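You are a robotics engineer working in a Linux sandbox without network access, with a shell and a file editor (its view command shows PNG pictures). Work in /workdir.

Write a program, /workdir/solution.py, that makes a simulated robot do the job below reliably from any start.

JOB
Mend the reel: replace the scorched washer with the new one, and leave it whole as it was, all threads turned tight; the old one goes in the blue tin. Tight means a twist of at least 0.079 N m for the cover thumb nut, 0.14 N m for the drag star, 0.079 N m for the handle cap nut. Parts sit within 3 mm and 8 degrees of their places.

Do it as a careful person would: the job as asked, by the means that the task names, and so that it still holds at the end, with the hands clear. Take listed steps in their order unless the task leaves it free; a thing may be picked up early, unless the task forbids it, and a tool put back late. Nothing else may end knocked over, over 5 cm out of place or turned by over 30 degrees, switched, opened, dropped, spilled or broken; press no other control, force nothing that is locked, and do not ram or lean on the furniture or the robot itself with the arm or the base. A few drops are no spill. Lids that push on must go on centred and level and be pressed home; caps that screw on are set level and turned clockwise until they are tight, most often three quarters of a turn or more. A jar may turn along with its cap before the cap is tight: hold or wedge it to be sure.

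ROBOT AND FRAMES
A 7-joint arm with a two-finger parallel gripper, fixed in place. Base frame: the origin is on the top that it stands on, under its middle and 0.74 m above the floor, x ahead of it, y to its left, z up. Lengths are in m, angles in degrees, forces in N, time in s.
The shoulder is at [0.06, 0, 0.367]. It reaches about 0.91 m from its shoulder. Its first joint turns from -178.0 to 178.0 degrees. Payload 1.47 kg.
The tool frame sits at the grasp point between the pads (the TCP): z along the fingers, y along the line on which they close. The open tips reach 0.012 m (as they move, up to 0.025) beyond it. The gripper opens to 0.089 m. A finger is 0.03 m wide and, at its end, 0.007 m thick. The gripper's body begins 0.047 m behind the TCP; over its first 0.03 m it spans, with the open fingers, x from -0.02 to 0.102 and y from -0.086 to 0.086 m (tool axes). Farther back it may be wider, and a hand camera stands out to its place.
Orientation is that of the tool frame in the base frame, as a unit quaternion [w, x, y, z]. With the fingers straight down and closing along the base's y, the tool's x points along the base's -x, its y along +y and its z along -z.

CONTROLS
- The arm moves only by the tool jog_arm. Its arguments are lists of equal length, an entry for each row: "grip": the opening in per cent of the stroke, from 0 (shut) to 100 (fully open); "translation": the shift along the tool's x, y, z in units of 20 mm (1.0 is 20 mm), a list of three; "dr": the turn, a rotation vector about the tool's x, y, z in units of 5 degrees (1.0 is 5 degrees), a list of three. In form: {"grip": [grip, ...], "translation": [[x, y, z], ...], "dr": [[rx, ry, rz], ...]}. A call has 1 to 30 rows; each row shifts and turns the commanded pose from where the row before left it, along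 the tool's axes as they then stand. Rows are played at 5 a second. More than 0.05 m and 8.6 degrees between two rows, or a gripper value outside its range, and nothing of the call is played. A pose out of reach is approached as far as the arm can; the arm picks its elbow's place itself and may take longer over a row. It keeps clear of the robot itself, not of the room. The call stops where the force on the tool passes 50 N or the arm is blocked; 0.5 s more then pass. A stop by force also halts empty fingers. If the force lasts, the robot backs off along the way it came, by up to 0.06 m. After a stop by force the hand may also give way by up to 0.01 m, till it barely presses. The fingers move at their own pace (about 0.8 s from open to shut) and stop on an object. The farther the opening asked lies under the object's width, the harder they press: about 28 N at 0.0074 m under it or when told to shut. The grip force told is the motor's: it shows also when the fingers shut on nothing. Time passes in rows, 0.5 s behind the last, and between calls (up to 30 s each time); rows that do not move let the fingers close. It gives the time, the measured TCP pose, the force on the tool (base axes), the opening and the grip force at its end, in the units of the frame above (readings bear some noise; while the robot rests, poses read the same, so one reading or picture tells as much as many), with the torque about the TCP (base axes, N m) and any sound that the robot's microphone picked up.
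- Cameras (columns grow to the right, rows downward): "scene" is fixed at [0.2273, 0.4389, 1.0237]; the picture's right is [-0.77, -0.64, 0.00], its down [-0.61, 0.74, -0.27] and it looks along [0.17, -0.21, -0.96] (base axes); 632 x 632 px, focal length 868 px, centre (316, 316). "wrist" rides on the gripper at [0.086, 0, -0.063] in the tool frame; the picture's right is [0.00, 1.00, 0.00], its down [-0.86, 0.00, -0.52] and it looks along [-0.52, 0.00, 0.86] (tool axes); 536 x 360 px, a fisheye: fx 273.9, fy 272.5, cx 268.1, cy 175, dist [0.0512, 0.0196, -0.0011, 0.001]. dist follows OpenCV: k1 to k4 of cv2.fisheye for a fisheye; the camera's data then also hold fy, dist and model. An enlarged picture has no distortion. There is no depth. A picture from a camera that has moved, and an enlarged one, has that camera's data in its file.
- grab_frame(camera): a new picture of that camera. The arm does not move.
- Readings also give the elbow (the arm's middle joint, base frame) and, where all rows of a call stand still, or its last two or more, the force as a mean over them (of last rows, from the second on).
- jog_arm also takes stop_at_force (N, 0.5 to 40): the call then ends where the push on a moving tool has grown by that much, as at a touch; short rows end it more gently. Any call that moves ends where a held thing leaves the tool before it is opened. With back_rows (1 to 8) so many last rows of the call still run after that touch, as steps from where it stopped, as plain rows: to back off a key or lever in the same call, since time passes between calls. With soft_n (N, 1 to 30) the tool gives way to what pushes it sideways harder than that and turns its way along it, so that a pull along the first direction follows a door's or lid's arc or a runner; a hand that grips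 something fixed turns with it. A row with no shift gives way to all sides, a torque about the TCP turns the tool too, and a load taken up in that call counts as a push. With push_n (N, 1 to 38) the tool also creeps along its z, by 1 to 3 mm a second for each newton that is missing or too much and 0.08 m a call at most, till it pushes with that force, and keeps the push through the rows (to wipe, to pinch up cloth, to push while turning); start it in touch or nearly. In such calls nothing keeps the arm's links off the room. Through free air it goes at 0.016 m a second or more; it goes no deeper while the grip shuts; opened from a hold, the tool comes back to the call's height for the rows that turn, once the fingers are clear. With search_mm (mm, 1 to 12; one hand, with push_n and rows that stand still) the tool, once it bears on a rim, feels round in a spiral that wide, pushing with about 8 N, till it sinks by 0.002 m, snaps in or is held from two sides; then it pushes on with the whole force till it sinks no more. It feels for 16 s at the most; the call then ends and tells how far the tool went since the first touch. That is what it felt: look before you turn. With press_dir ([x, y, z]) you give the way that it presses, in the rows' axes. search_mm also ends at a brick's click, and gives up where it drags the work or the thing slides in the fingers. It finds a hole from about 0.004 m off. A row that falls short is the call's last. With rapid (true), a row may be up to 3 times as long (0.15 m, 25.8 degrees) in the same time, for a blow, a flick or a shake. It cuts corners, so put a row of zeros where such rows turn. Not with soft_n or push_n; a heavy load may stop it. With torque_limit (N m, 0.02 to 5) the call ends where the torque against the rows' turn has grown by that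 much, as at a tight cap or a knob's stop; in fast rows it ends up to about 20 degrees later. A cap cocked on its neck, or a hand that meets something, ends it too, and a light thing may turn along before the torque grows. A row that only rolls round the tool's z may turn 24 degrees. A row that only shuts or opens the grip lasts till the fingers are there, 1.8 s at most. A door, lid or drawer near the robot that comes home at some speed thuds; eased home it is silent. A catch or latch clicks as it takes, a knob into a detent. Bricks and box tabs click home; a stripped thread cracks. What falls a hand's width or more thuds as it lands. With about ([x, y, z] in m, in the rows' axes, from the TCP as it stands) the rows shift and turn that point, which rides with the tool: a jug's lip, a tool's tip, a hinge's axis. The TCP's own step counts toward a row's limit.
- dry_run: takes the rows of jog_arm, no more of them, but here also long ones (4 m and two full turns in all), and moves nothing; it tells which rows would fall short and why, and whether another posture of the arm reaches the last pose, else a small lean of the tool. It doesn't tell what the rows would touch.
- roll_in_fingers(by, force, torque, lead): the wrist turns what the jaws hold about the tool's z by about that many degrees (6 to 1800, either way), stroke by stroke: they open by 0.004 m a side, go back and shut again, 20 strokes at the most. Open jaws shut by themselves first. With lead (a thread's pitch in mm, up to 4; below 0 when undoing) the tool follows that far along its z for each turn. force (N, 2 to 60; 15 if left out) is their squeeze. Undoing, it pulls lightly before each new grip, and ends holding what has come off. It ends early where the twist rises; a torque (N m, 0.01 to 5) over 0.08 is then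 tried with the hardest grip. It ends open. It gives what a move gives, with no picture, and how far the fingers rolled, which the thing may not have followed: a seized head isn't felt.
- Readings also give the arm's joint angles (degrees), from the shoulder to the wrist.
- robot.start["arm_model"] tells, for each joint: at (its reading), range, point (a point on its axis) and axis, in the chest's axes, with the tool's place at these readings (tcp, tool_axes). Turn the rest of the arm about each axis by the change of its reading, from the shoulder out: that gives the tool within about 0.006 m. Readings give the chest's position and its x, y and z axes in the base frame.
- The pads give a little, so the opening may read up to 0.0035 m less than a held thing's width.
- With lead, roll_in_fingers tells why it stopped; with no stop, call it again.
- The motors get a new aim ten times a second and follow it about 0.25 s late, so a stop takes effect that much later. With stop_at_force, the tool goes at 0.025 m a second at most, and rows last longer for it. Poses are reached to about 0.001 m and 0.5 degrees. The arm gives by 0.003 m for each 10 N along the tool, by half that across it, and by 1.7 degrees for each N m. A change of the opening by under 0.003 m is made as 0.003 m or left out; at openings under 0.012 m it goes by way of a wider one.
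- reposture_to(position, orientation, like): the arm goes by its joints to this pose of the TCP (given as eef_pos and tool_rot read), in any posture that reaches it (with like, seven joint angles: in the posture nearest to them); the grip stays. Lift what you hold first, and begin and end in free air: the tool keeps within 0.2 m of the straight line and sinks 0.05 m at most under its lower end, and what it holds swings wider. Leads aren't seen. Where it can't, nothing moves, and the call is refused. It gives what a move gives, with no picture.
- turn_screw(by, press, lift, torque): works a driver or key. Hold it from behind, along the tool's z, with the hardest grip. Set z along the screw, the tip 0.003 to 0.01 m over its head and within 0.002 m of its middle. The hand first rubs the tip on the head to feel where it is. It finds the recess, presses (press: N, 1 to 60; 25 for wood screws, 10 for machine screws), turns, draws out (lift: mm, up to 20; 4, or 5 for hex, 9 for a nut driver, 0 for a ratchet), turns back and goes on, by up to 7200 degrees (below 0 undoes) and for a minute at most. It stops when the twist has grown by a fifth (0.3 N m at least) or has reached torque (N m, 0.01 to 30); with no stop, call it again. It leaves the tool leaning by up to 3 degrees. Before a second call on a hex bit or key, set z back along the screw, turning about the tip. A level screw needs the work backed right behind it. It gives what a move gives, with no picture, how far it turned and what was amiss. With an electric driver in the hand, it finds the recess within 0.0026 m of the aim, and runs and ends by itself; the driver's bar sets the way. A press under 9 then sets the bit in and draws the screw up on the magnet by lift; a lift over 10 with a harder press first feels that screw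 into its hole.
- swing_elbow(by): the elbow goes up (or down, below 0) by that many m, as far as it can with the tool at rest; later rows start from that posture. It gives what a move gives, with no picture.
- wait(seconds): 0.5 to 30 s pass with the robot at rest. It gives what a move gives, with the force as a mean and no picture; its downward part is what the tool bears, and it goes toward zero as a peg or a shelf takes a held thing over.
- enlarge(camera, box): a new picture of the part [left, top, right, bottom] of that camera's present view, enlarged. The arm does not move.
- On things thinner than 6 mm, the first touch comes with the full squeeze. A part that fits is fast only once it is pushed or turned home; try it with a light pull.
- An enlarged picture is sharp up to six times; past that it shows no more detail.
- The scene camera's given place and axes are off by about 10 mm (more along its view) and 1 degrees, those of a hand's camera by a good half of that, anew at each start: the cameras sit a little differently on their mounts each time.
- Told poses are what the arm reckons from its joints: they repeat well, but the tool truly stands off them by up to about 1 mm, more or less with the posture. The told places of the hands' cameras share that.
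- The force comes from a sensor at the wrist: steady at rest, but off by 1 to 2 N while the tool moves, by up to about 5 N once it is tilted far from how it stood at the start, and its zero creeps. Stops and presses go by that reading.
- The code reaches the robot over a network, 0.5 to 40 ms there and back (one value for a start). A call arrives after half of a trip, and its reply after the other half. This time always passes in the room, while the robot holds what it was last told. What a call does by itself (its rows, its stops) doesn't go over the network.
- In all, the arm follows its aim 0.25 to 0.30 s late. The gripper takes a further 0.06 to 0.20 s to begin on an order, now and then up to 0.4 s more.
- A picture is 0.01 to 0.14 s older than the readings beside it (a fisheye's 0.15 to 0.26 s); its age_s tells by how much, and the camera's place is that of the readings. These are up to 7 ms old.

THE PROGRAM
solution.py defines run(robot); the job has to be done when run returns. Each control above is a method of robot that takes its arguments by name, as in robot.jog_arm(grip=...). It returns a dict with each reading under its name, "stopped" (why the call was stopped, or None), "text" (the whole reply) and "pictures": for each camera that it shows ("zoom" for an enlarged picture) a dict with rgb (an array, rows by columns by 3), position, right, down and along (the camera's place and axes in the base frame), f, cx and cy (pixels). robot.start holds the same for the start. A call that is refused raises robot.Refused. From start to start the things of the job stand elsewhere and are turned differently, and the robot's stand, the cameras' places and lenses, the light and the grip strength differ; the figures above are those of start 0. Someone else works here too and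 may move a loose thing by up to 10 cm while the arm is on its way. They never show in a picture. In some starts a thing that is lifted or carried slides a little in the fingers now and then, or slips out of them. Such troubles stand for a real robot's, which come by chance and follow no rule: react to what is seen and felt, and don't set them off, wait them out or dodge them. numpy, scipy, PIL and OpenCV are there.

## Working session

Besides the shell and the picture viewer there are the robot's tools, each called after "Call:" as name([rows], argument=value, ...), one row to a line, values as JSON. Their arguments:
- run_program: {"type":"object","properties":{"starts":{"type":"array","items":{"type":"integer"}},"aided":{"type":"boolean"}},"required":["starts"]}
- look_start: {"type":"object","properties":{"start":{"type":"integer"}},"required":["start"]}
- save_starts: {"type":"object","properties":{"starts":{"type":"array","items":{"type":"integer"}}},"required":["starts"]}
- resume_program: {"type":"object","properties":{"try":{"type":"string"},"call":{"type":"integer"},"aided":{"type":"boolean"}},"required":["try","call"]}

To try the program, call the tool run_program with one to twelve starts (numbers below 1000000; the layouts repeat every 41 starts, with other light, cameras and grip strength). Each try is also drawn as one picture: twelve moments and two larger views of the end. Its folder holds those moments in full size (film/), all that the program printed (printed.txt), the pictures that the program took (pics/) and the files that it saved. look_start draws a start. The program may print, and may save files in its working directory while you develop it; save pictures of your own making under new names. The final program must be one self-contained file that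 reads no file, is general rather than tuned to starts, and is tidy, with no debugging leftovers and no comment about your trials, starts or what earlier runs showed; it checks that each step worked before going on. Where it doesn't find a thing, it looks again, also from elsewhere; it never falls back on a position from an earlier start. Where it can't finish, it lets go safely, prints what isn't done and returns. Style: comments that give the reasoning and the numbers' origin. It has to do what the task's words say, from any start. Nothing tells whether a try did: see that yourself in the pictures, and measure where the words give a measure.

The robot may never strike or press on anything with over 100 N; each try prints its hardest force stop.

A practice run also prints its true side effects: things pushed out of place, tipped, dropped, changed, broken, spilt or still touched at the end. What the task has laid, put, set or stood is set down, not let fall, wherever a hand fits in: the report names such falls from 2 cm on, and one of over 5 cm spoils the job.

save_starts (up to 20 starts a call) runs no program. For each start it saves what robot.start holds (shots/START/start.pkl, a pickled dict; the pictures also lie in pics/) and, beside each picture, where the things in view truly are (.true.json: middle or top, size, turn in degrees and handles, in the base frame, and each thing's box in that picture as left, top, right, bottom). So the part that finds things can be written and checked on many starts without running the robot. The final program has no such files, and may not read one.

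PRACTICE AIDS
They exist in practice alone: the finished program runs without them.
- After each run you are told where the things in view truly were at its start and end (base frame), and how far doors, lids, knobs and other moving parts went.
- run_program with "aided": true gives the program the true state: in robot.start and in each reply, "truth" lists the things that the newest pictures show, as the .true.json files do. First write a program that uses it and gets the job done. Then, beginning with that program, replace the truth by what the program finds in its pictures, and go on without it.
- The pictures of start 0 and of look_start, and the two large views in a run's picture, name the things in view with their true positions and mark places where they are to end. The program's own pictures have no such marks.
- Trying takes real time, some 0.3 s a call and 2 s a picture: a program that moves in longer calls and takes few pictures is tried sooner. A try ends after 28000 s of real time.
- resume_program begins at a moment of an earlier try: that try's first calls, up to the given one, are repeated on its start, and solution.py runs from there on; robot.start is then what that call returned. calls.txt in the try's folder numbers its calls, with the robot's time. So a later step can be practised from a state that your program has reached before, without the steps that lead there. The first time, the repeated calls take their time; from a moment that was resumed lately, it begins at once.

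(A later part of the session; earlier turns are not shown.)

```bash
        needed = self.clear_height(np.linspace(arm.pos, pos, 60), np.linspace(arm.yaw, yaw, 60), max(opening, arm.width))
        goals = []
        # The arm lags by a quarter of a second: two more rows at each corner keep it from being cut.
        if arm.pos[2] < needed - 0.001:
            goals += [(np.r_[arm.pos[:2], max(needed, pos[2]) if self.held else needed], arm.yaw, arm.opening)] * 3
        if pos[2] < needed - 0.001:
            goals += [(np.r_[pos[:2], needed], yaw, opening)] * 3
        self.must(arm.follow(goals + [(pos, yaw, opening)], step=0.02 if self.held else 0.03))

    # -- looking ---------------------------------------------------------------------------------

    def settle(self):
        """The wrist camera's pictures are a quarter of a second old, so the arm has to be at rest."""
        self.must(self.arm.call("wait", seconds=0.5)["stopped"])

    def frame(self):
        self.settle()
        return View(self.arm.call("grab_frame", camera="wrist")["pictures"]["wrist"], self.mount)

    def zoom(self, point, radius):
        """An enlarged wrist picture of what lies within radius of the point."""
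        self.settle()
        pos, rot = self.arm.measured()
        right, down, along = self.lens_axes @ rot.T
        whole = View({**self.lens, "position": pos + rot @ self.lens_at, "right": right, "down": down,
                      "along": along}, self.mount)
        # Enlarging by more than six shows nothing new: 45 px to either side of 536.
        half = int(np.clip(radius / whole.grain(point[:3]), 45, whole.size[1] // 2 - 1))
        x, y = np.clip(whole.pixels(point[:3]), half, whole.size - half).astype(int).tolist()
        reply = self.arm.call("enlarge", camera="wrist", box=[x - half, y - half, x + half, y + half])
        return View(reply["pictures"]["zoom"], self.mount)

    def look(self, point, radius, height, slant=None, turn=0):
        """Takes the camera to that height over the point, or higher if the hand needs the room.

        It looks at that slant from the plumb line, or as nearly plumb as its field allows."""
        yaw = self.facing + turn
        rot = fingers_down(yaw)
        for height in np.arange(height, 0.45, 0.01):
            # The picture ends about 5 degrees beyond the plumb line.
            angle = slant or max(np.degrees(np.arctan(radius / height)) - 3, 7)
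            eye = point[:3] + [0, 0, height] + rot[:, 0] * height * np.tan(np.radians(angle))
            pos = eye - rot @ (self.lens_at + self.lens_axes.T @ self.mount[:3])
            pos[:2] = PIVOT + (pos[:2] - PIVOT) * np.clip(radius_of(pos), NEAR, FAR - 0.04) / radius_of(pos)
            if pos[2] >= self.clear_height(pos[None], [yaw], self.arm.width):
                break
        self.travel(pos, yaw)
        return self.zoom(point, radius)

'''
find=find.replace('''for turn, lean in ((0, 18), (0, 38), (-45, 22), (80, 34), (140, 18)):
            view = self.look(within(guess, mm(10, 0, 110)), 0.088, 0.21, lean, guess[3] + 180 + turn)''','''for turn, slant in ((0, 18), (0, 38), (-45, 22), (80, 34), (140, 18)):
            view = self.look(within(guess, mm(10, 0, 110)), 0.088, 0.21, slant, turn)''')
open('dev/parts/40_job.py','w').write(head+find.rstrip('\n')+'\n')
EOF
cat > dev/parts/50_find.py <<'EOF'
    def reel_shape(self, without=None):
        """What can be seen of the reel as it now is. The star's turn and what lies deep are left out."""
        shape = Shape() if self.cover in self.mounted else Shape() + OPEN_FRAME
        for part in self.mounted:
            if part is self.star and part is not without:
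                shape.block(disc(28, 27), 126, 134 + 1000 * part.rise)
            elif part is not self.sleeve and part is not without:
                shape += part.shape.at(part.on_post)
        for post in (SHAFT, *STUDS):
            shape += TIP.at(post)
        return shape.block(disc(4, 27), 94, 138).block(disc(2.5, 27), 138, 151)

    def see_reel(self):
        """The reel sits loose in its cleats: it shifts by a few mm and turns while it is worked on."""
        shape = self.reel_shape()
        for turn in (0, 60, -45):
            view = self.look(within(self.reel, mm(5, 0, 110)), 0.07, 0.19, turn=turn)
            _, pose = search(view, shape, self.reel, 0.008, 0.0005, np.arange(-21, 21.1, 1.5))[0]
            pose, fit = refine([view], shape, pose)
            note(f"reel {_:.2f} {fit:.2f} {relative(self.reel, pose) * [1e3, 1e3, 1e3, 1]}")
            if fit > 0.35:
                self.reel = pose
                return
        raise Trouble("the reel is not as it should be")

    # -- finding the parts -----------------------------------------------------------------------

    @staticmethod
    def extent(shape, pose):
        """The middle of a shape's edges, and how far they reach from there."""
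        points = shape.at(pose).points
        middle = (points.min(0) + points.max(0)) / 2
        return middle, np.linalg.norm(points - middle, axis=1).max()

    @staticmethod
    def turns(period, step):
        """The turns at which to try a shape whose own is known to 12 degrees; a star's never is."""
        return (0,) if not period else np.arange(-30, 30, step) if period == 60 else np.arange(-12, 12.1, step)

    def pinpoint(self, shape, pose, period=0, reach=0.003, others=()):
        """A close look from straight above, where an error in height hardly counts."""
        middle, radius = self.extent(shape, pose)
        radius += reach + 0.003
        view = self.look(middle, radius, max(0.125, 3 * radius))
        _, found = search(view, shape, pose, reach, max(0.00015, radius / 150), self.turns(period, 1.5), others)[0]
        found, fit = refine([view], shape, found, (0, 1, 3) if period else (0, 1), 0.0006, others)
        note(f"  pinpoint {_:.2f} {fit:.2f} {relative(pose, found) * [1e3, 1e3, 1e3, 1]}")
        return found, fit, view

    def on_reel(self, part):
        """Where a part sits on its post, or None: its height from the side, the rest from above."""
        self.see_reel()
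        seat, length = within(self.reel, part.seat), part.post[2] - part.seat[2]
        others = self.reel_shape(part).at(self.reel).blocks
        middle, radius = self.extent(part.shape, seat)
        side = self.look(middle + [0, 0, length / 2], radius + 0.3 * length + 0.005, max(0.14, 2.5 * radius), 35)
        score, pose = max((search(side, part.shape, seat + [0, 0, rise, 0], 0.001, max(0.00025, radius / 80),
                                  self.turns(part.period, 3), others)[0] for rise in np.arange(0, length, 0.002)),
                          key=lambda found: found[0])
        pose, fit, above = self.pinpoint(part.shape, pose, part.period, others=others)
        pose, both = refine([above, side], part.shape, pose, (0, 1, 2, 3) if part.period else (0, 1, 2), 0.0008, others)
        note(f"  on reel {score:.2f} {both:.2f} {relative(seat, pose) * [1e3, 1e3, 1e3, 1]}")
        if min(fit, both) < 0.4 or np.linalg.norm(pose[:2] - seat[:2]) > 0.003:
            return None
        part.rise = max(0.0, pose[2] - seat[2])
        return pose

    def known(self, without):
        """Blocks round the things whose places are known, to be left out of a search."""
        shape = Shape()
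        for x, y, radius, top in self.obstacles(without):
            if radius < 0.08:
                shape.block(disc(1000 * radius + 2, 1000 * x, 1000 * y), 1000 * BOARD, 1000 * top + 2)
        return shape.blocks

    def seek(self, thing, around, reach, heights):
        """Searches from several sides for a thing that stands at one of the heights."""
        _, radius = self.extent(thing.shape, around)
        turns = np.arange(0, thing.period or 1, 4)
        for turn, slant in ((0, 25), (75, 22), (-60, 22), (0, 42)):
            view = self.look(np.r_[around[:2], BOARD], reach + radius, 0.3, slant, turn)
            view.ignore(self.known(thing))
            found = [guess for z in heights for guess in search(view, thing.shape, np.r_[around[:2], z, around[3]], reach,
                                                                max(0.0006, radius / 40), turns, keep=3)]
            for score, pose in sorted(found, key=lambda guess: -guess[0])[:3]:
                note(f"seek {thing.name} {score:.2f} {relative(self.board, pose)}")
                if score > 0.35 and radius_of(pose) < FAR + 0.03:
                    pose, fit, _ = self.pinpoint(thing.shape, pose, thing.period, 0.006)
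                    if fit > 0.45:
                        return pose
        raise Trouble(f"the {thing.name} was not found")

    def locate(self, thing):
        """Looks where a thing was last seen, then round about: it may have been moved by 0.1 m."""
        if thing.pose[2] < 0.04:
            pose, fit, _ = self.pinpoint(thing.shape, thing.pose, thing.period, 0.006)
            if fit > 0.45:
                thing.pose = pose
                return
        thing.pose = self.seek(thing, thing.pose, 0.13, (BOARD, 0))

    def survey_board(self):
        """The new washer and the tin stand between the reel and the robot."""
        if self.tin.pose is None:
            self.tin.pose = self.seek(self.tin, within(self.board, mm(220, -90, 0)), 0.17, (BOARD, 0))
        self.new.pose = self.seek(self.new, within(self.board, mm(170, -80, 0)), 0.13, (PEG, BOARD))
        self.peg.pose = self.new.pose * [1, 1, 0, 1] + [0, 0, BOARD, 0]
EOF
cat > dev/parts/60_hold.py <<'EOF'
    # -- holding ---------------------------------------------------------------------------------

    def grip_point(self, part, pose, yaw):
        # The cap nut is held 4 mm towards the camera, so that the fingers miss the counterweight.
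        pos = pose[:3] - about_z(yaw)[:, 0] * (0.004 if part is self.cap else 0)
        return pos + [0, 0, part.tips + tip_reach(part.span)]

    def between_fingers(self, thing, pose):
        """Looks from where the hand is. Returns how far the thing is from pose, in the hand's axes."""
        middle, radius = self.extent(thing.shape, pose)
        view = self.zoom(middle, radius + 0.008)
        hand, half = np.r_[self.arm.measured()[0], self.arm.yaw], 500 * self.arm.width
        fingers = Shape()
        for side in (-1, 1):
            fingers.block([(x, side * y) for x in (-15, 15) for y in (half, half + 12)], -1000 * tip_reach(self.arm.width), 40)
        others = fingers.at(hand).blocks
        _, found = search(view, thing.shape, pose, 0.006, 0.0003, range(-6, 7, 2) if thing.period else (0,), others)[0]
        free = (0, 1, 3) if thing.period else (0, 1)
        found, fit = refine([view], thing.shape, found, free, 0.0006, others)
        tilted, fit2 = refine([view], thing.shape, np.r_[found, 0, 0], (*free, 2, 4), 0.0006, others)
        off = np.r_[about_z(-hand[3]) @ (found - pose)[:3], wrap(found[3] - pose[3]), tilted[4]]
        note(f"  between {_:.2f} {fit:.2f} {off * [1e3, 1e3, 1e3, 1, 1]} | {fit2:.2f} {about_z(-hand[3]) @ (tilted[:3] - pose[:3]) * 1e3}")
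        return off if fit > 0.3 else np.full(5, np.inf)

    def grasp(self, part, pose, yaw):
        arm, pos = self.arm, self.grip_point(part, pose, yaw)
        # Of the handle, only the counterweight (22 mm) comes near the fingers.
        above = pos[2] - part.tips + 0.006 + (0.022 if part is self.handle else part.shape.points[:, 2].max())
        self.travel(np.r_[pos[:2], above], yaw, part.wide)
        if part not in self.mounted and np.hypot(*self.between_fingers(part, pose)[:2]) > 0.003:
            raise Trouble(f"the {part.name} is no longer where it was")
        # The force reading wavers while the arm moves, so only a second stop counts.
        if all(self.feel_to(pos[2], 3, 0.003) and arm.pos[2] > pos[2] + 0.0015 for _ in range(2)):
            raise Trouble(f"the fingers met something beside the {part.name}")
        self.must(arm.move(opening=0))
        show(self, "grasp")
        if abs(arm.width - part.span) > 0.0025:
            arm.move(opening=part.wide)
            raise Trouble(f"the fingers did not close on the {part.name}")
        # The jaws centre it sideways, and square it if it isn't round.
        self.held, part.pose = part, None
        self.hold = relative(np.r_[arm.measured()[0], yaw], pose) * [1, 0, 1, 1]
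        if part is not self.cover:
            self.hold[3] = 180 * round(self.hold[3] / 180) if part is self.handle else 180

    def release(self):
        part, self.held = self.held, None
        self.must(self.arm.move(opening=part.wide))
        self.must(self.arm.move(dz=0.02, step=0.005))

    def tcp_for(self, pose, yaw):
        """Where the TCP has to be for the held part's foot to be at pose."""
        pos = pose[:3] - about_z(yaw) @ self.hold[:3]
        return pose[:3] - tool_axes(pos, yaw) @ (self.hold[:3] * [1, -1, -1])

    def foot(self):
        return self.arm.measured()[0][2] + self.hold[2]

    def pick_up(self, part):
        """Takes a loose part, with the hand as near its usual yaw as the things round it allow."""
        self.locate(part)
        step = {self.star: 60, self.handle: 180}.get(part, 15)
        first = wrap(part.pose[3] - self.facing, step) if part.period else 0
        turns = sorted((turn for turn in first + np.arange(-180, 181, step) if abs(turn) <= 150), key=abs)
        for margin in (0.008, 0.004, 0.0):
            for yaw in self.facing + np.array(turns):
                pos = self.grip_point(part, part.pose, yaw)
                others = self.obstacles(part)
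                others = others[np.linalg.norm(others[:, :2] - part.pose[:2], axis=1) > 0.005]     # its peg
                if self.lowest(pos[None], [yaw], part.wide, others, margin)[0] < pos[2]:
                    self.grasp(part, part.pose, yaw)
                    self.must(self.arm.move(dz=0.015, step=0.003))
                    return
        raise Trouble(f"there is no room for the fingers round the {part.name}")

    # -- laying down -----------------------------------------------------------------------------

    def free_place(self, part, hold, yaw, kept=()):
        """The nearest place on the board with room for the part and the hand, within easy reach."""
        grid = np.stack(np.meshgrid(np.arange(*BOARD_X, 0.005), np.arange(*BOARD_Y, 0.005)), -1).reshape(-1, 2)
        fits = np.ones(len(grid), bool)
        for x, y, radius, _ in placed(part.bulk, np.r_[0, 0, 0, yaw + hold[3] - self.board[3]]):
            for along, (low, high) in zip((grid + [x, y]).T, (BOARD_X, BOARD_Y)):
                fits &= (along > low + radius + 0.02) & (along < high - radius - 0.02)
        spots = grid @ about_z(self.board[3])[:2, :2].T + self.board[:2]
        obstacles = np.array([*self.obstacles(), *self.blocked, *kept])
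        fits &= self.lowest(spots - (about_z(yaw) @ hold[:3])[:2], [yaw], part.wide, obstacles, 0.009,
                            placed(part.bulk, hold), hold[2]) < BOARD - hold[2]
        reach = radius_of(spots)
        fits &= (reach > NEAR + 0.005) & (reach < FAR - 0.03)
        if not fits.any():
            raise Trouble(f"there is no room to lay the {part.name} down")
        # Best are places from which a shift by 0.1 m doesn't take a part out of reach.
        cost = np.linalg.norm(spots - within(self.reel, part.post)[:2], axis=1) \
            + np.abs(reach - np.clip(reach, NEAR + 0.06, FAR - 0.1))
        return np.r_[spots[np.argmin(np.where(fits, cost, np.inf))], BOARD, yaw + hold[3]]

    def set_down(self, pose, yaw):
        """Lowers the held part till it bears, and lets go; False if it met something too early."""
        pos = self.tcp_for(pose, yaw)
        self.travel(pos + [0, 0, 0.04], yaw)
        self.feel_to(pos[2] + 0.008, 3, 0.005)
        for _ in range(4):
            touched = self.feel_to(pos[2] - 0.004, 2)
            show(self, f"set {touched} {(self.foot() - pose[2]) * 1e3:.1f}")
            if self.foot() < pose[2] + 0.002:
                break
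        # A part that has slid in the fingers hangs lower, but by less than the 12 mm that they hold.
        if self.foot() > pose[2] + 0.012:
            return False
        self.held.pose = pose
        self.release()
        return True

    def lay_down(self):
        """Lays the held part on the board, turned as it sits on the reel if the wrist can do that."""
        part, kept = self.held, []
        yaw = self.facing + (np.clip(wrap(180 - self.hold[3]), -120, 120) if part.period == 360 else 0)
        if self.new.pose is not None:
            kept.append([*self.new.pose[:2], 0.036, BOARD + 0.01])     # for the fingers that fetch it
        if self.cover in self.mounted:
            place = self.free_place(self.cover, mm(0, 0, -50, 180), self.facing, kept)
            kept.append([*place[:2], 0.058, BOARD + 0.01])
        for _ in range(3):
            pose = self.free_place(part, self.hold, yaw, kept)
            note(f"place {part.name} {relative(self.board, pose)}")
            if self.set_down(pose, yaw):
                return
            self.blocked.append([*pose[:2], 0.04, LOOSE])
        raise Trouble(f"the {part.name} could not be laid down")

    # -- threads ---------------------------------------------------------------------------------

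    def sweep(self, part):
        """The yaws between which the hand works a thread, and the angle from flat to flat.

        The camera stays off the leaflet's side; at the cap nut the fingers stay off the counterweight."""
        low, high = (-36, 36) if part is self.cap else (-60, 120)
        return self.facing + low, self.facing + high, 60 if part is self.star else 36

    def arc(self, axis, end, opening, lead=0.0, pace=23.0):
        """Goals that turn the hand about an upright axis, rising by lead for each turn to the left."""
        start, z = self.arm.yaw, self.arm.pos[2]
        yaws = np.linspace(start, end, max(1, int(np.ceil(abs(end - start) / pace))) + 1)[1:]
        return [(np.r_[self.tcp_for(axis, yaw)[:2], z + lead * (yaw - start) / 360], yaw, opening) for yaw in yaws]

    def regrip(self, axis, yaw):
        part, back = self.held, self.arc(axis, yaw, self.held.wide)
        stopped = self.arm.follow([(self.arm.pos, self.arm.yaw, part.wide), *back, (back[-1][0], yaw, 0)])
        self.must(stopped)

    def comes_free(self, slack):
        """Pulls lightly, a mm at a time: the reel would tilt at about 4 N."""
        arm, start = self.arm, self.arm.pos.copy()
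        for rise in (0.001, 0.002, 0.003, 0.004, 0.005):
            self.must(arm.follow([(start + [0, 0, rise], arm.yaw, arm.opening)] * 3))
            note(f"  pull {rise} {slack - arm.force[2]:.1f}")
            if slack - arm.force[2] > 2.0:
                self.must(arm.move(start))
                return False
        return True

    def unscrew(self, part, pose):
        """Turns the part left, stroke by stroke, till it is off its thread and hangs in the fingers."""
        arm = self.arm
        while part.rise < THREAD + 4 * PITCH:
            start, end, _ = self.sweep(part)
            if not self.held:
                shift = wrap(pose[3] - start, part.period) if part.period else 0
                self.settle()
                slack = arm.force
                self.grasp(part, pose, start + shift)
            else:
                self.regrip(pose, start + shift)
            self.must(arm.follow(self.arc(pose, end + shift, 0, PITCH, 23 if part.rise > 0.0004 else 12)))
            part.rise += PITCH * (end - start) / 360
            show(self, f"undo {part.rise * 1e3:.1f}")
            if part.rise > THREAD - 0.6 * PITCH and self.comes_free(slack[2]):
                return
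            # A tight thread turns the reel along at first, and the hand then drags it sideways.
            if np.hypot(*(arm.force - slack)[:2]) > 4.5 and part.rise < THREAD - PITCH:
                self.release()
                pose = self.seen_on_reel(part)
        self.release()
        raise Trouble(f"the {part.name} does not come off")

    def screw_on(self, part, seat):
        """Starts the thread, runs the part down and turns it tight."""
        arm = self.arm
        end, start, flat = self.sweep(part)
        slack = arm.force[2]
        self.feel_down(part, seat[2] + THREAD + 0.0015)
        for _ in range(3):
            self.must(arm.move(dz=-0.001))
            turned = 0
            while turned < 140:
                if arm.yaw < start - 1:
                    self.regrip(seat, start)
                self.feel(self.arc(seat, end, 0, PITCH, 12), torque_limit=part.tight)
                turned += start - end
            show(self, "started")
            if not self.comes_free(slack):
                break
            self.must(arm.follow(self.arc(seat, start, 0)))
            self.feel_down(part, seat[2] + THREAD + 0.0015)
        else:
            raise Trouble(f"the thread of the {part.name} does not take")
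        self.mounted.append(part)
        seated = False
        while turned < 9 * 360:
            self.regrip(seat, arm.yaw + flat * np.floor((start - arm.yaw + 1) / flat))
            before = arm.yaw
            # A stop comes a quarter of a second late, so the last turn before the seat is slow.
            goals = self.arc(seat, end, 0, PITCH, 3 if seated else 23 if turned < 4.9 * 360 else 6)[:30]
            # If the fingers slip before that twist, a quarter less is still over what is asked.
            stopped = self.feel(goals, torque_limit=part.tight * (1 if turned < 7 * 360 else 0.75))
            turned += before - arm.yaw
            show(self, f"do {turned / 360:.2f} {stopped}")
            # It is tight once the twist is met again at once, from a fresh grip.
            if seated and stopped and before - arm.yaw < 15:
                return
            seated = stopped
        raise Trouble(f"the {part.name} does not get tight")

    # -- taking apart ----------------------------------------------------------------------------

    def seen_on_reel(self, part):
        pose = self.on_reel(part)
        if pose is None:
            raise Trouble(f"the {part.name} is not on its post")
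        return pose

    def lift_off(self):
        """Draws the held part off its post; if it jams, it is left there."""
        part = self.held
        clear = max(part.post[2] + 0.005 - self.hold[2], self.arm.pos[2])
        jammed = all(self.feel_to(clear, 4, 0.003) for _ in range(4))
        show(self, f"lifted {jammed}")
        if part in self.mounted:
            self.mounted.remove(part)
        if jammed:
            self.mounted.append(part)
            self.must(self.arm.move(dz=-0.002))
            self.release()
            raise Trouble(f"the {part.name} jams on its post")

    def take_off(self, part):
        pose = self.seen_on_reel(part)
        if part.tight:
            self.unscrew(part, pose)
        else:
            self.grasp(part, pose, self.facing + (wrap(pose[3] + 180 - self.facing) if part.period else 0))
        self.lift_off()

    def remove(self, part):
        if part in self.mounted:
            self.take_off(part)
            self.lay_down()
        self.locate(part)

    def in_tin(self):
        """True if the old washer lies inside the tin, whose floor is 96 by 76 mm."""
        self.locate(self.tin)
        pose, fit, _ = self.pinpoint(WASHER, self.tin.pose + [0, 0, TIN_FLOOR, 0], reach=0.032)
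        if fit > 0.4 and (np.abs(relative(self.tin.pose, pose)[:2]) < [0.034, 0.024]).all():
            self.old.pose = pose
            return True
        return False

    def discard(self, part):
        if part not in self.mounted and self.in_tin():
            return
        self.locate(self.tin)
        if part in self.mounted:
            self.take_off(part)
        else:
            self.pick_up(part)
        for _ in range(3):
            floor = self.tin.pose + [0, 0, TIN_FLOOR, 0]
            yaw = self.facing + wrap(floor[3] - self.facing, 90)
            self.travel(self.tcp_for(floor, yaw) + [0, 0, 0.045], yaw)
            if np.hypot(*self.between_fingers(self.tin, self.tin.pose)[:2]) < 0.004 and self.set_down(floor, yaw):
                break
            self.locate(self.tin)
        if self.held or not self.in_tin():
            raise Trouble(f"the {part.name} did not get into the tin")

    # -- putting together ------------------------------------------------------------------------

    def seat_of(self, part):
        """Where a part's foot has to go, from the reel as a whole and a close look at its post's tip."""
        self.see_reel()
        post, seat = within(self.reel, part.post), within(self.reel, part.seat)
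        tip, fit, _ = self.pinpoint(TIP, post, reach=0.002)
        return seat + (tip - post) * (0.7 if fit > 0.4 and np.linalg.norm(tip - post) < 0.0015 else 0)

    def bring_over(self, part, seat, yaw):
        """Carries the held part to just over its post, and makes sure that it hasn't slid."""
        self.travel(self.tcp_for(np.r_[seat[:2], part.post[2] + 0.004], yaw), yaw)
        off = np.abs(self.between_fingers(part, within(np.r_[self.arm.measured()[0], self.arm.yaw], self.hold)))
        show(self, "over")
        if (off > [0.0013, 0.0018, 1, 2.5, 6]).any():
            raise Trouble(f"the {part.name} has slid in the fingers")

    def feel_down(self, part, depth):
        """Lowers the held part on its post till it bears below depth, nudging it where it catches."""
        arm = self.arm
        nudges = [(0.001 * np.cos(a), 0.001 * np.sin(a), 0) for a in np.radians([0, 180, 90, 270, 45, 225, 135, 315])]
        if part.period == 360:
            # A degree moves the cover's holes by 0.8 mm; the handle's square needs more.
            nudges[2:2] = [(0, 0, turn * (1 if part is self.cover else 2.5)) for turn in (1, -1, 2, -2)]
        centre, yaw, left = arm.pos[:2], arm.yaw, list(nudges)
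        for _ in range(30):
            before = self.foot()
            self.feel_to(part.seat[2] - self.hold[2] - 0.003, 3 if not part.tight else 2.5,
                         0.0005 if before < depth + 0.008 else 0.001)
            show(self, "down")
            if self.foot() < depth:
                return
            if before - self.foot() > 0.003:
                centre, yaw, left = arm.pos[:2], arm.yaw, list(nudges)
            elif left:
                x, y, turn = left.pop(0)
                self.must(arm.move(dz=0.0015))
                self.must(arm.move(np.r_[centre + [x, y], arm.pos[2]], yaw + turn))
            else:
                break
        raise Trouble(f"the {part.name} catches on its post")

    def seated(self, part):
        """Half the 3 mm and 8 degrees allowed."""
        pose = self.on_reel(part)
        return pose is not None and part.rise < 0.0015 and (part.period != 360 or abs(wrap(pose[3] - self.reel[3])) < 4)

    def install(self, part):
        if part in self.mounted:
            if not part.tight and self.seated(part):
                return
            self.remove(part)
        seat = self.seat_of(part)
        self.pick_up(part)
        turn = wrap(seat[3] - self.hold[3] - self.facing) if part.period == 360 else 0
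        if abs(turn) > 45:
            raise Trouble(f"the {part.name} has to be laid down the right way round first")
        self.bring_over(part, seat, self.sweep(part)[1] if part.tight else self.facing + turn)
        if part.tight:
            self.screw_on(part, seat)
        else:
            self.feel_down(part, seat[2] + 0.0015)
            self.mounted.append(part)
        part.rise = 0.0
        self.release()
        if not self.seated(part):
            raise Trouble(f"the {part.name} is not down on its seat")

    # -- the whole -------------------------------------------------------------------------------

    def free_hand(self):
        """Leaves a held part on its thread, or else lays it on the board, and rises clear."""
        if self.held in self.mounted:
            self.release()
        elif self.held:
            if np.linalg.norm(self.arm.pos[:2] - self.reel[:2]) < 0.05:
                self.lift_off()
            self.lay_down()
        self.must(self.arm.move(np.r_[self.arm.pos[:2], max(self.arm.pos[2], 0.25)], step=0.015))

    def persist(self, step, *parts):
        """Each step starts from whatever state it finds, so after a trouble it is simply done again."""
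        for attempt in range(7):
            try:
                if attempt:
                    self.free_hand()
                step(*parts)
                return
            except (Trouble, self.robot.Refused) as trouble:
                print(f"{trouble}")
                troubled(self, trouble)
        raise Trouble("too many tries")

    def steps(self):
        return [("find the reel", self.find_reel), ("find the new washer and the tin", self.survey_board),
                *((f"take off the {part.name}", self.remove, part) for part in self.stack[::-1]),
                ("put the scorched washer in the tin", self.discard, self.old),
                *((f"put on the {part.name}", self.install, part) for part in (self.new, *self.stack))]
EOF
cat > dev/debug.py <<'EOF'
np.set_printoptions(precision=3, suppress=True, linewidth=200)
import pickle, base64, traceback
def note(text):
    with open('log.txt','a') as f: f.write(text+'\n')
def guarded(f):
    def run(robot):
        try: f(robot)
        except Exception as e: note(traceback.format_exc()); print('FAILED',repr(e)[:200])
    return run
_calls=[0]
def show(job,tag=''):
    a=job.arm; r=a.now; p,R=a.measured(); T=about_z(-job.reel[3]); d=T@(p-job.reel[:3])*1e3; F=T@a.force; e=T@(p-a.pos)*1e3
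    skip=('t','eef_pos','tool_rot','ft_force','wrist_torque','width','finger_force','joint angles','elbow','chest position','chest axes',"joints allow a turn about the tool's z of",'mean force')
    extra=[l for l in r['text'].split('\n') if l.split(':')[0] not in skip and 'asked' not in l]
    foot=f" foot={job.foot()*1e3:.1f}" if job.held else f" tip={(p[2]-tip_reach(a.width))*1e3:.1f}"
    note(f"  {tag} c={_calls[0]} t={r['t']:.0f} p=({d[0]:.1f},{d[1]:.1f}){foot} e=({e[0]:.1f},{e[1]:.1f},{e[2]:.1f}) yaw={wrap(yaw_of(R)-job.facing):.1f} w={a.width*1e3:.1f} F=({F[0]:.1f},{F[1]:.1f},{F[2]:.1f}) Tz={a.twist} "+' | '.join(extra)[:90])
_oc=Arm.call
def _call(self,name,**k):
    _calls[0]+=1; r=_oc(self,name,**k)
    if 'thud' in r['text'] or 'crack' in r['text']: note(f"!! sound c={_calls[0]} "+[l for l in r['text'].split('\n') if 'thud' in l or 'crack' in l][0])
    return r
Arm.call=_call
def dropped(job,part):
    show(job,f"!! DROP {part.name} at {relative(job.board,part.pose)}"); save(job,f'drop{_calls[0]}')
def troubled(job,t):
    if job.reel is not None: show(job,f"!! TROUBLE {t}")
    else: note(f"!! TROUBLE {t}")
    save(job,f'c{_calls[0]}')
def save(job,tag):
    d=dict(job.__dict__); d.pop('robot'); a=d.pop('arm'); d['_arm']={k:v for k,v in a.__dict__.items() if k not in('robot','now')}; d['_calls']=_calls[0]
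    d.pop('lens'); parts=job.things
    class P(pickle.Pickler):
        def persistent_id(s,o):
            if isinstance(o,Thing): return ('part',parts.index(o))
    d['_parts']=[{k:v for k,v in p.__dict__.items() if k in('pose','rise','lie')} for p in parts]
    for k in [k for k in d if k.startswith('view')]: d.pop(k)
    with open(f'state_{tag}.pkl','wb') as f: P(f).dump(d)
    note(f'[saved {tag} at call {_calls[0]}]')
def restore(robot,blob):
    import io
    job=Job.__new__(Job); job.robot=robot; job.arm=Arm(robot)
    st=dict(robot.start); pic=robot.grab_frame(camera='wrist')['pictures']['wrist']; st['pictures']={'wrist':pic}
    class Fake: start=st
    f=Job(Fake); parts=f.things; job.__dict__.update({k:v for k,v in f.__dict__.items() if k not in('robot','arm')})
    class U(pickle.Unpickler):
        def persistent_load(s,i): return parts[i[1]]
    d=U(io.BytesIO(base64.b64decode(blob))).load()
    job.arm.__dict__.update(d.pop('_arm')); _calls[0]=d.pop('_calls')+1
    for p,v in zip(parts,d.pop('_parts')): p.__dict__.update(v)
    job.__dict__.update(d); return job
def do_steps(job,first=0,last=99):
    for i,(name,*step) in list(enumerate(job.steps()))[first:last]:
        job._step=i; note(f"== {i} {name}"); job.persist(*step); job._step=i+1; save(job,f's{i+1}')
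    job.free_hand(); note('DONE')
EOF
cat > dev/r1.py <<'EOF'
@guarded
def run(robot):
    do_steps(Job(robot))
EOF
cat > dev/r3.py <<'EOF'
@guarded
def run(robot):
    job=restore(robot,STATE); job.free_hand(); do_steps(job,job._step)
EOF
cat > tmp/mk.py <<'EOF'
import sys,glob,base64,py_compile
def source():
    out=''
    for f in sorted(glob.glob('/workdir/dev/parts/*.py')):
        t=open(f).read().rstrip('\n')+'\n'
        out+=('\n' if t.startswith('    ') else '\n\n' if out else '')+t
    return out
if __name__=='__main__':
    src=source()+'\n\n'+open('/workdir/dev/debug.py').read()
    if len(sys.argv)>2: src+='STATE=%r\n'%base64.b64encode(open(sys.argv[2],'rb').read())
    src+=open(sys.argv[1]).read()
    open('/workdir/solution.py','w').write(src); py_compile.compile('/workdir/solution.py',doraise=True)
EOF
python3 - <<'EOF'
s=open('/workdir/dev/lib.py').read()
s=s.replace("for _f in sorted(glob.glob('/workdir/dev/parts/*.py')): exec(compile(open(_f).read(),_f,'exec'))","sys.path.insert(0,'/workdir/tmp'); import mk; exec(compile(mk.source(),'src','exec'))")
open('/workdir/dev/lib.py','w').write(s)
EOF
python3 tmp/mk.py dev/r1.py; grep -h -o "stopped in row.*" runs/0{17,18,20}*/log.txt | sort | uniq -c | sort -rn | head; grep -rh -o "[^|]*as much as was asked.*" runs/01*/{log,printed}.txt 2>/dev/null | head -2
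```

```text
      2 stopped in row 3: the torque grew by the amount asked; the commanded pose is now the measu
      1 stopped in row 19: the torque grew by the amount asked; the commanded pose is now the meas
#4 set t=267 p=(59.9,-140.5,46.6) tip=21.1 yaw=0.3 w=15.9 ff=17.8 F=(-0.1,-0.4,0.2) Tz=-0.01 stopped in row 10: the force on the tool changed by as much as was asked; the commanded pose now lies on the row's line, as far along as the tool got
#28 set t=290 p=(-100.3,-138.7,43.7) tip=18.3 yaw=-0.2 w=15.2 ff=17.6 F=(-0.4,0.0,-0.1) Tz=-0.01 stopped in row 10: the force on the tool changed by as much as was asked; the commanded pose now lies on the row's line, as far along as the tool gotgrep: runs/017*/log.txt: No such file or directory
```

Call:
run_program(starts=[8,37,1,34])

```text
start 8: the program ran to its end; ended at 1178 s after 703 calls; force stops 0; side effects: rl disc worn is still touched; picture: runs/024_start8/film.png
truly, at the start (base frame, m): new washer middle [0.248, 0.304, 0.033], turned -135.0 degrees; reel side cover middle [0.449, 0.343, 0.103], turned -135.0 degrees; drag sleeve middle [0.43, 0.324, 0.112], turned -135.0 degrees; reel handle middle [0.418, 0.312, 0.159], turned -135.0 degrees; cover thumb nut middle [0.439, 0.384, 0.112], turned -135.0 degrees; cover thumb nut middle [0.49, 0.333, 0.112], turned -135.0 degrees; drag star middle [0.43, 0.324, 0.129], turned -135.0 degrees; handle cap nut middle [0.43, 0.324, 0.151], turned -135.0 degrees; tin top [0.156, 0.212, 0.022], turned -135.0 degrees; trolling reel frame middle [0.45, 0.341, 0.086], turned -135.0 degrees; reel project board middle [0.421, 0.371, 0.018], turned -135.0 degrees; blue tin middle [0.156, 0.212, 0.029], turned -135.0 degrees
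truly, at the end (base frame, m): main gear middle [0.433, 0.322, 0.089], turned -130.0 degrees; new washer middle [0.248, 0.304, 0.033], turned -135.0 degrees; reel side cover middle [0.373, 0.215, 0.037], turned -131.0 degrees; drag sleeve middle [0.361, 0.344, 0.03], turned -128.0 degrees; reel handle middle [0.385, 0.468, 0.039], turned -134.0 degrees; cover thumb nut middle [0.532, 0.425, 0.025], turned 122.0 degrees; cover thumb nut middle [0.563, 0.386, 0.025], turned 125.0 degrees; drag star middle [0.479, 0.464, 0.023], turned -69.0 degrees; handle cap nut middle [0.327, 0.431, 0.025], turned -170.0 degrees; scorched washer middle [0.177, 0.239, 0.069], turned -147.0 degrees; blue tin middle [0.156, 0.212, 0.029], turned -135.0 degrees; reel project board middle [0.421, 0.371, 0.018], turned -135.0 degrees; trolling reel frame middle [0.452, 0.342, 0.086], turned -130.0 degrees; blue fishing t-shirt middle [0.245, -0.187, 0.035], its own corners (two of the hem, then the upper outer ends) [[0.305, -0.133, 0.002], [0.264, -0.199, 0.001], [0.164, -0.129, 0.001], [0.339, -0.196, 0.003]], the middle of its top edge [0.142, -0.215, 0.002], 17% lying open
the arm was stopped: the pose is out of reach
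the arm was stopped: the pose is out of reach
the arm was stopped: stopped in row 2: the arm was blocked (arm near the robot's body); the commanded pose is now the measured one
the arm was stopped: stopped in row 2: the arm was blocked (arm near the robot's body); the commanded pose is now the measured one
the arm was stopped: stopped in row 15: the arm was blocked (arm near the robot's body); the commanded pose is now the measured one
the arm was stopped: stopped in row 1: the arm was blocked (arm near the robot's body); the commanded pose is now the measured one
the arm was stopped: stopped in row 15: the arm was blocked (arm near the robot's body); the commanded pose is now the measured one
FAILED Trouble('too many tries')

start 37: the program ran to its end; ended at 2088 s after 1116 calls; force stops 0; side effects: none; picture: runs/024_start37/film.png
truly, at the start (base frame, m): new washer middle [0.34, 0.09, 0.033], turned 180.0 degrees; reel side cover middle [0.51, -0.025, 0.103], turned 180.0 degrees; drag sleeve middle [0.483, -0.025, 0.112], turned -180.0 degrees; reel handle middle [0.466, -0.025, 0.159], turned 180.0 degrees; cover thumb nut middle [0.532, 0.011, 0.112], turned 180.0 degrees; cover thumb nut middle [0.532, -0.061, 0.112], turned 180.0 degrees; drag star middle [0.483, -0.025, 0.129], turned 180.0 degrees; handle cap nut middle [0.483, -0.025, 0.151], turned 180.0 degrees; tin top [0.21, 0.09, 0.022], turned -180.0 degrees; trolling reel frame middle [0.51, -0.027, 0.086], turned 180.0 degrees; blue tin middle [0.21, 0.09, 0.029], turned -180.0 degrees; reel project board middle [0.51, 0.015, 0.018], turned -180.0 degrees
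truly, at the end (base frame, m): reel side cover middle [0.511, -0.025, 0.103], turned 172.0 degrees; drag sleeve middle [0.484, -0.022, 0.112], turned 173.0 degrees; reel handle middle [0.467, -0.02, 0.159], turned 173.0 degrees; cover thumb nut middle [0.537, 0.007, 0.112], turned 161.0 degrees; cover thumb nut middle [0.527, -0.064, 0.112], turned 161.0 degrees; drag star middle [0.484, -0.022, 0.129], turned 172.0 degrees; handle cap nut middle [0.484, -0.022, 0.151], turned 157.0 degrees; scorched washer middle [0.212, 0.093, 0.025], turned -178.0 degrees; tin top [0.211, 0.093, 0.022], turned -180.0 degrees; trolling reel frame middle [0.51, -0.027, 0.086], turned 172.0 degrees; reel project board middle [0.511, 0.016, 0.018], turned -180.0 degrees; blue tin middle [0.211, 0.093, 0.029], turned -180.0 degrees; reel leaflet middle [0.588, -0.282, 0.133], turned 171.0 degrees
the cover catches on its post
the drag star has slid in the fingers
the drag star has slid in the fingers
the drag star is not down on its seat

start 1: the program ran to its end; ended at 1663 s after 892 calls; force stops 0; side effects: none; picture: runs/024_start1/film.png
truly, at the start (base frame, m): new washer middle [0.233, -0.247, 0.033], turned 135.0 degrees; reel side cover middle [0.272, -0.449, 0.103], turned 135.0 degrees; reel handle middle [0.241, -0.418, 0.159], turned 135.0 degrees; cover thumb nut middle [0.313, -0.439, 0.112], turned 135.0 degrees; cover thumb nut middle [0.263, -0.49, 0.112], turned 135.0 degrees; drag star middle [0.253, -0.43, 0.129], turned 135.0 degrees; handle cap nut middle [0.253, -0.43, 0.151], turned 135.0 degrees; tin top [0.141, -0.156, 0.022], turned 135.0 degrees; trolling reel frame middle [0.271, -0.45, 0.086], turned 135.0 degrees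; reel project board middle [0.301, -0.421, 0.018], turned 135.0 degrees; reel leaflet middle [0.125, -0.649, 0.133], turned 138.0 degrees
truly, at the end (base frame, m): reel side cover middle [0.272, -0.449, 0.102], turned 124.0 degrees; reel handle middle [0.247, -0.413, 0.159], turned 125.0 degrees; cover thumb nut middle [0.314, -0.448, 0.112], turned 112.0 degrees; cover thumb nut middle [0.254, -0.488, 0.112], turned 115.0 degrees; drag star middle [0.257, -0.427, 0.129], turned -57.0 degrees; handle cap nut middle [0.257, -0.427, 0.151], turned -174.0 degrees; scorched washer middle [0.142, -0.157, 0.025], turned 135.0 degrees; tin top [0.142, -0.156, 0.022], turned 135.0 degrees; trolling reel frame middle [0.27, -0.45, 0.086], turned 124.0 degrees; reel project board middle [0.301, -0.421, 0.018], turned 135.0 degrees; blue tin middle [0.142, -0.156, 0.029], turned 135.0 degrees; reel leaflet middle [0.125, -0.649, 0.133], turned 138.0 degrees
the cover thumb nut catches on its post
the drag star has slid in the fingers

start 34: the program ran to its end; ended at 1553 s after 812 calls; force stops 0; side effects: none; picture: runs/024_start34/film.png
truly, at the start (base frame, m): new washer middle [0.34, 0.04, 0.033], turned 180.0 degrees; reel side cover middle [0.51, -0.075, 0.103], turned 180.0 degrees; drag sleeve middle [0.483, -0.075, 0.112], turned -180.0 degrees; reel handle middle [0.466, -0.075, 0.159], turned 180.0 degrees; cover thumb nut middle [0.532, -0.039, 0.112], turned 180.0 degrees; cover thumb nut middle [0.532, -0.111, 0.112], turned 180.0 degrees; drag star middle [0.483, -0.075, 0.129], turned 180.0 degrees; handle cap nut middle [0.483, -0.075, 0.151], turned 180.0 degrees; tin top [0.21, 0.04, 0.022], turned -180.0 degrees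; reel leaflet middle [0.583, -0.34, 0.133], turned -178.0 degrees
truly, at the end (base frame, m): reel side cover middle [0.509, -0.075, 0.103], turned -179.0 degrees; reel handle middle [0.465, -0.076, 0.159], turned -179.0 degrees; cover thumb nut middle [0.53, -0.039, 0.112], turned 104.0 degrees; cover thumb nut middle [0.532, -0.111, 0.112], turned 171.0 degrees; drag star middle [0.482, -0.076, 0.129], turned 1.0 degrees; handle cap nut middle [0.482, -0.076, 0.151], turned 162.0 degrees; scorched washer middle [0.211, 0.04, 0.025], turned -180.0 degrees; tin top [0.21, 0.041, 0.022], turned -180.0 degrees; trolling reel frame middle [0.509, -0.077, 0.086], turned -179.0 degrees; reel project board middle [0.51, -0.035, 0.018], turned 180.0 degrees; blue tin middle [0.21, 0.041, 0.029], turned -180.0 degrees; reel leaflet middle [0.583, -0.34, 0.133], turned -178.0 degrees
the cover thumb nut is no longer where it was
```

```bash
cd /workdir; sed -n '/== 9 /,$p' runs/024_start8/log.txt | cut -c1-220 | head -40; python3 - <<'EOF'
import cv2
im=cv2.imread('/workdir/runs/024_start8/film.png'); cv2.imwrite('/workdir/tmp/a.png',im[400:])
EOF
```

```text
== 9 put the scorched washer in the tin
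  pinpoint 0.82 0.82 [-0.384  0.046  0.    -0.092]
reel 0.76 0.75 [0.31  0.228 0.    0.408]
  pinpoint 0.93 0.86 [-0.043 -0.359  0.     0.   ]
  on reel 0.86 0.77 [ 0.092 -0.33  -0.357  0.   ]
  grasp c=539 t=941 p=(26.5,-0.5) tip=94.7 e=(-0.5,-0.1,0.1) yaw=0.0 w=35.9 F=(1.8,0.2,-0.2) Tz=-0.02 
  lifted False c=540 t=946 p=(26.9,-0.0) foot=157.8 e=(-0.1,0.3,-0.2) yaw=0.0 w=35.9 F=(1.9,-0.2,-0.9) Tz=-0.02 
  !! TROUBLE the arm was stopped: the pose is out of reach c=541 t=951 p=(288.9,-140.5) foot=101.8 e=(0.0,0.0,0.0) yaw=-5.0 w=35.9 F=(1.6,-0.4,-0.8) Tz=0.0 out of reach, approached as far as the arm can: row 21 (row 21: 
[saved c541 at call 541]
place scorched washer [ 0.095 -0.145  0.018  4.928]
  set True -0.2 c=544 t=959 p=(81.9,-154.1) foot=17.8 e=(-0.6,-0.5,0.0) yaw=0.0 w=35.9 F=(1.6,0.1,0.0) Tz=-0.01 
  pinpoint 0.82 0.69 [0.127 0.118 0.    0.003]
  pinpoint 0.23 0.24 [-29.65  -14.647   0.      0.   ]
  pinpoint 0.83 0.83 [ 0.16  -0.025  0.     0.025]
  pinpoint 0.87 0.88 [-0.529  0.002  0.     0.   ]
  between 0.83 0.83 [-0.114 -0.105  0.     0.    -0.172] | 0.85 [-0.206 -0.111 -0.093]
  grasp c=564 t=982 p=(81.9,-154.5) tip=18.9 e=(-0.8,-0.9,-0.1) yaw=0.0 w=35.9 F=(1.7,-0.1,-0.3) Tz=0.0 
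  !! TROUBLE the arm was stopped: the pose is out of reach c=566 t=987 p=(280.8,-141.9) foot=66.2 e=(0.0,0.0,0.0) yaw=-4.6 w=35.1 F=(1.9,0.1,-0.7) Tz=-0.01 out of reach, approached as far as the arm can: row 15 (row 15: 
[saved c566 at call 566]
place scorched washer [ 0.095 -0.145  0.018  4.928]
  set True 0.3 c=569 t=994 p=(81.8,-153.9) foot=18.3 e=(-0.6,-0.3,-0.0) yaw=-0.2 w=35.1 F=(1.7,-0.4,0.2) Tz=0.01 
  pinpoint 0.82 0.82 [-0.247 -0.098  0.    -0.013]
  pinpoint 0.23 0.18 [-28.751 -14.139   0.      0.   ]
  pinpoint 0.83 0.79 [0.326 0.055 0.    0.03 ]
  pinpoint 0.89 0.88 [-0.563  0.505  0.     0.   ]
  between 0.84 0.82 [ 0.398 -0.254  0.     0.    -0.171] | 0.82 [ 0.121 -0.287 -0.293]
  grasp c=589 t=1017 p=(82.2,-152.9) tip=18.9 e=(-0.4,0.2,-0.1) yaw=-0.2 w=35.1 F=(1.5,-0.3,0.2) Tz=0.01 
  between 0.78 0.61 [ 0.178  0.179  0.     0.023 -0.058] | 0.87 [-0.06   0.354 -0.519]
  !! TROUBLE the arm was stopped: stopped in row 2: the arm was blocked (arm near the robot's body); the commanded pose is now the measured one c=595 t=1025 p=(282.6,-142.2) foot=61.5 e=(0.0,0.0,0.0) yaw=-4.8 w=35.1 F=(2
[saved c595 at call 595]
place scorched washer [ 0.095 -0.145  0.018  4.928]
  set True 0.1 c=598 t=1034 p=(81.9,-153.6) foot=18.1 e=(-0.8,0.0,-0.0) yaw=0.0 w=35.1 F=(1.6,-0.2,0.2) Tz=-0.01 stops so far: 1
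  pinpoint 0.82 0.76 [-0.375 -0.199  0.     0.034]
  pinpoint 0.24 0.20 [-29.395 -14.502   0.      0.   ]
  pinpoint 0.82 0.77 [ 0.097 -0.005  0.     0.024]
  pinpoint 0.89 0.89 [-0.712  0.71   0.     0.   ]
  between 0.84 0.82 [ 0.028 -0.095  0.     0.    -0.101] | 0.82 [-0.014 -0.1   -0.05 ]
  grasp c=618 t=1056 p=(82.3,-152.9) tip=18.6 e=(-0.1,-0.0,-0.4) yaw=0.0 w=35.1 F=(1.7,-0.4,0.3) Tz=0.0 stops so far: 1
  between 0.81 0.59 [-0.223 -0.212  0.    -0.01  -0.072] | 0.87 [-0.507  0.029 -0.629]
  !! TROUBLE the arm was stopped: stopped in row 2: the arm was blocked (arm near the robot's body); the commanded pose is now the measured one c=624 t=1065 p=(282.2,-141.9) foot=60.4 e=(0.0,0.0,0.0) yaw=-4.6 w=35.1 F=(1
```

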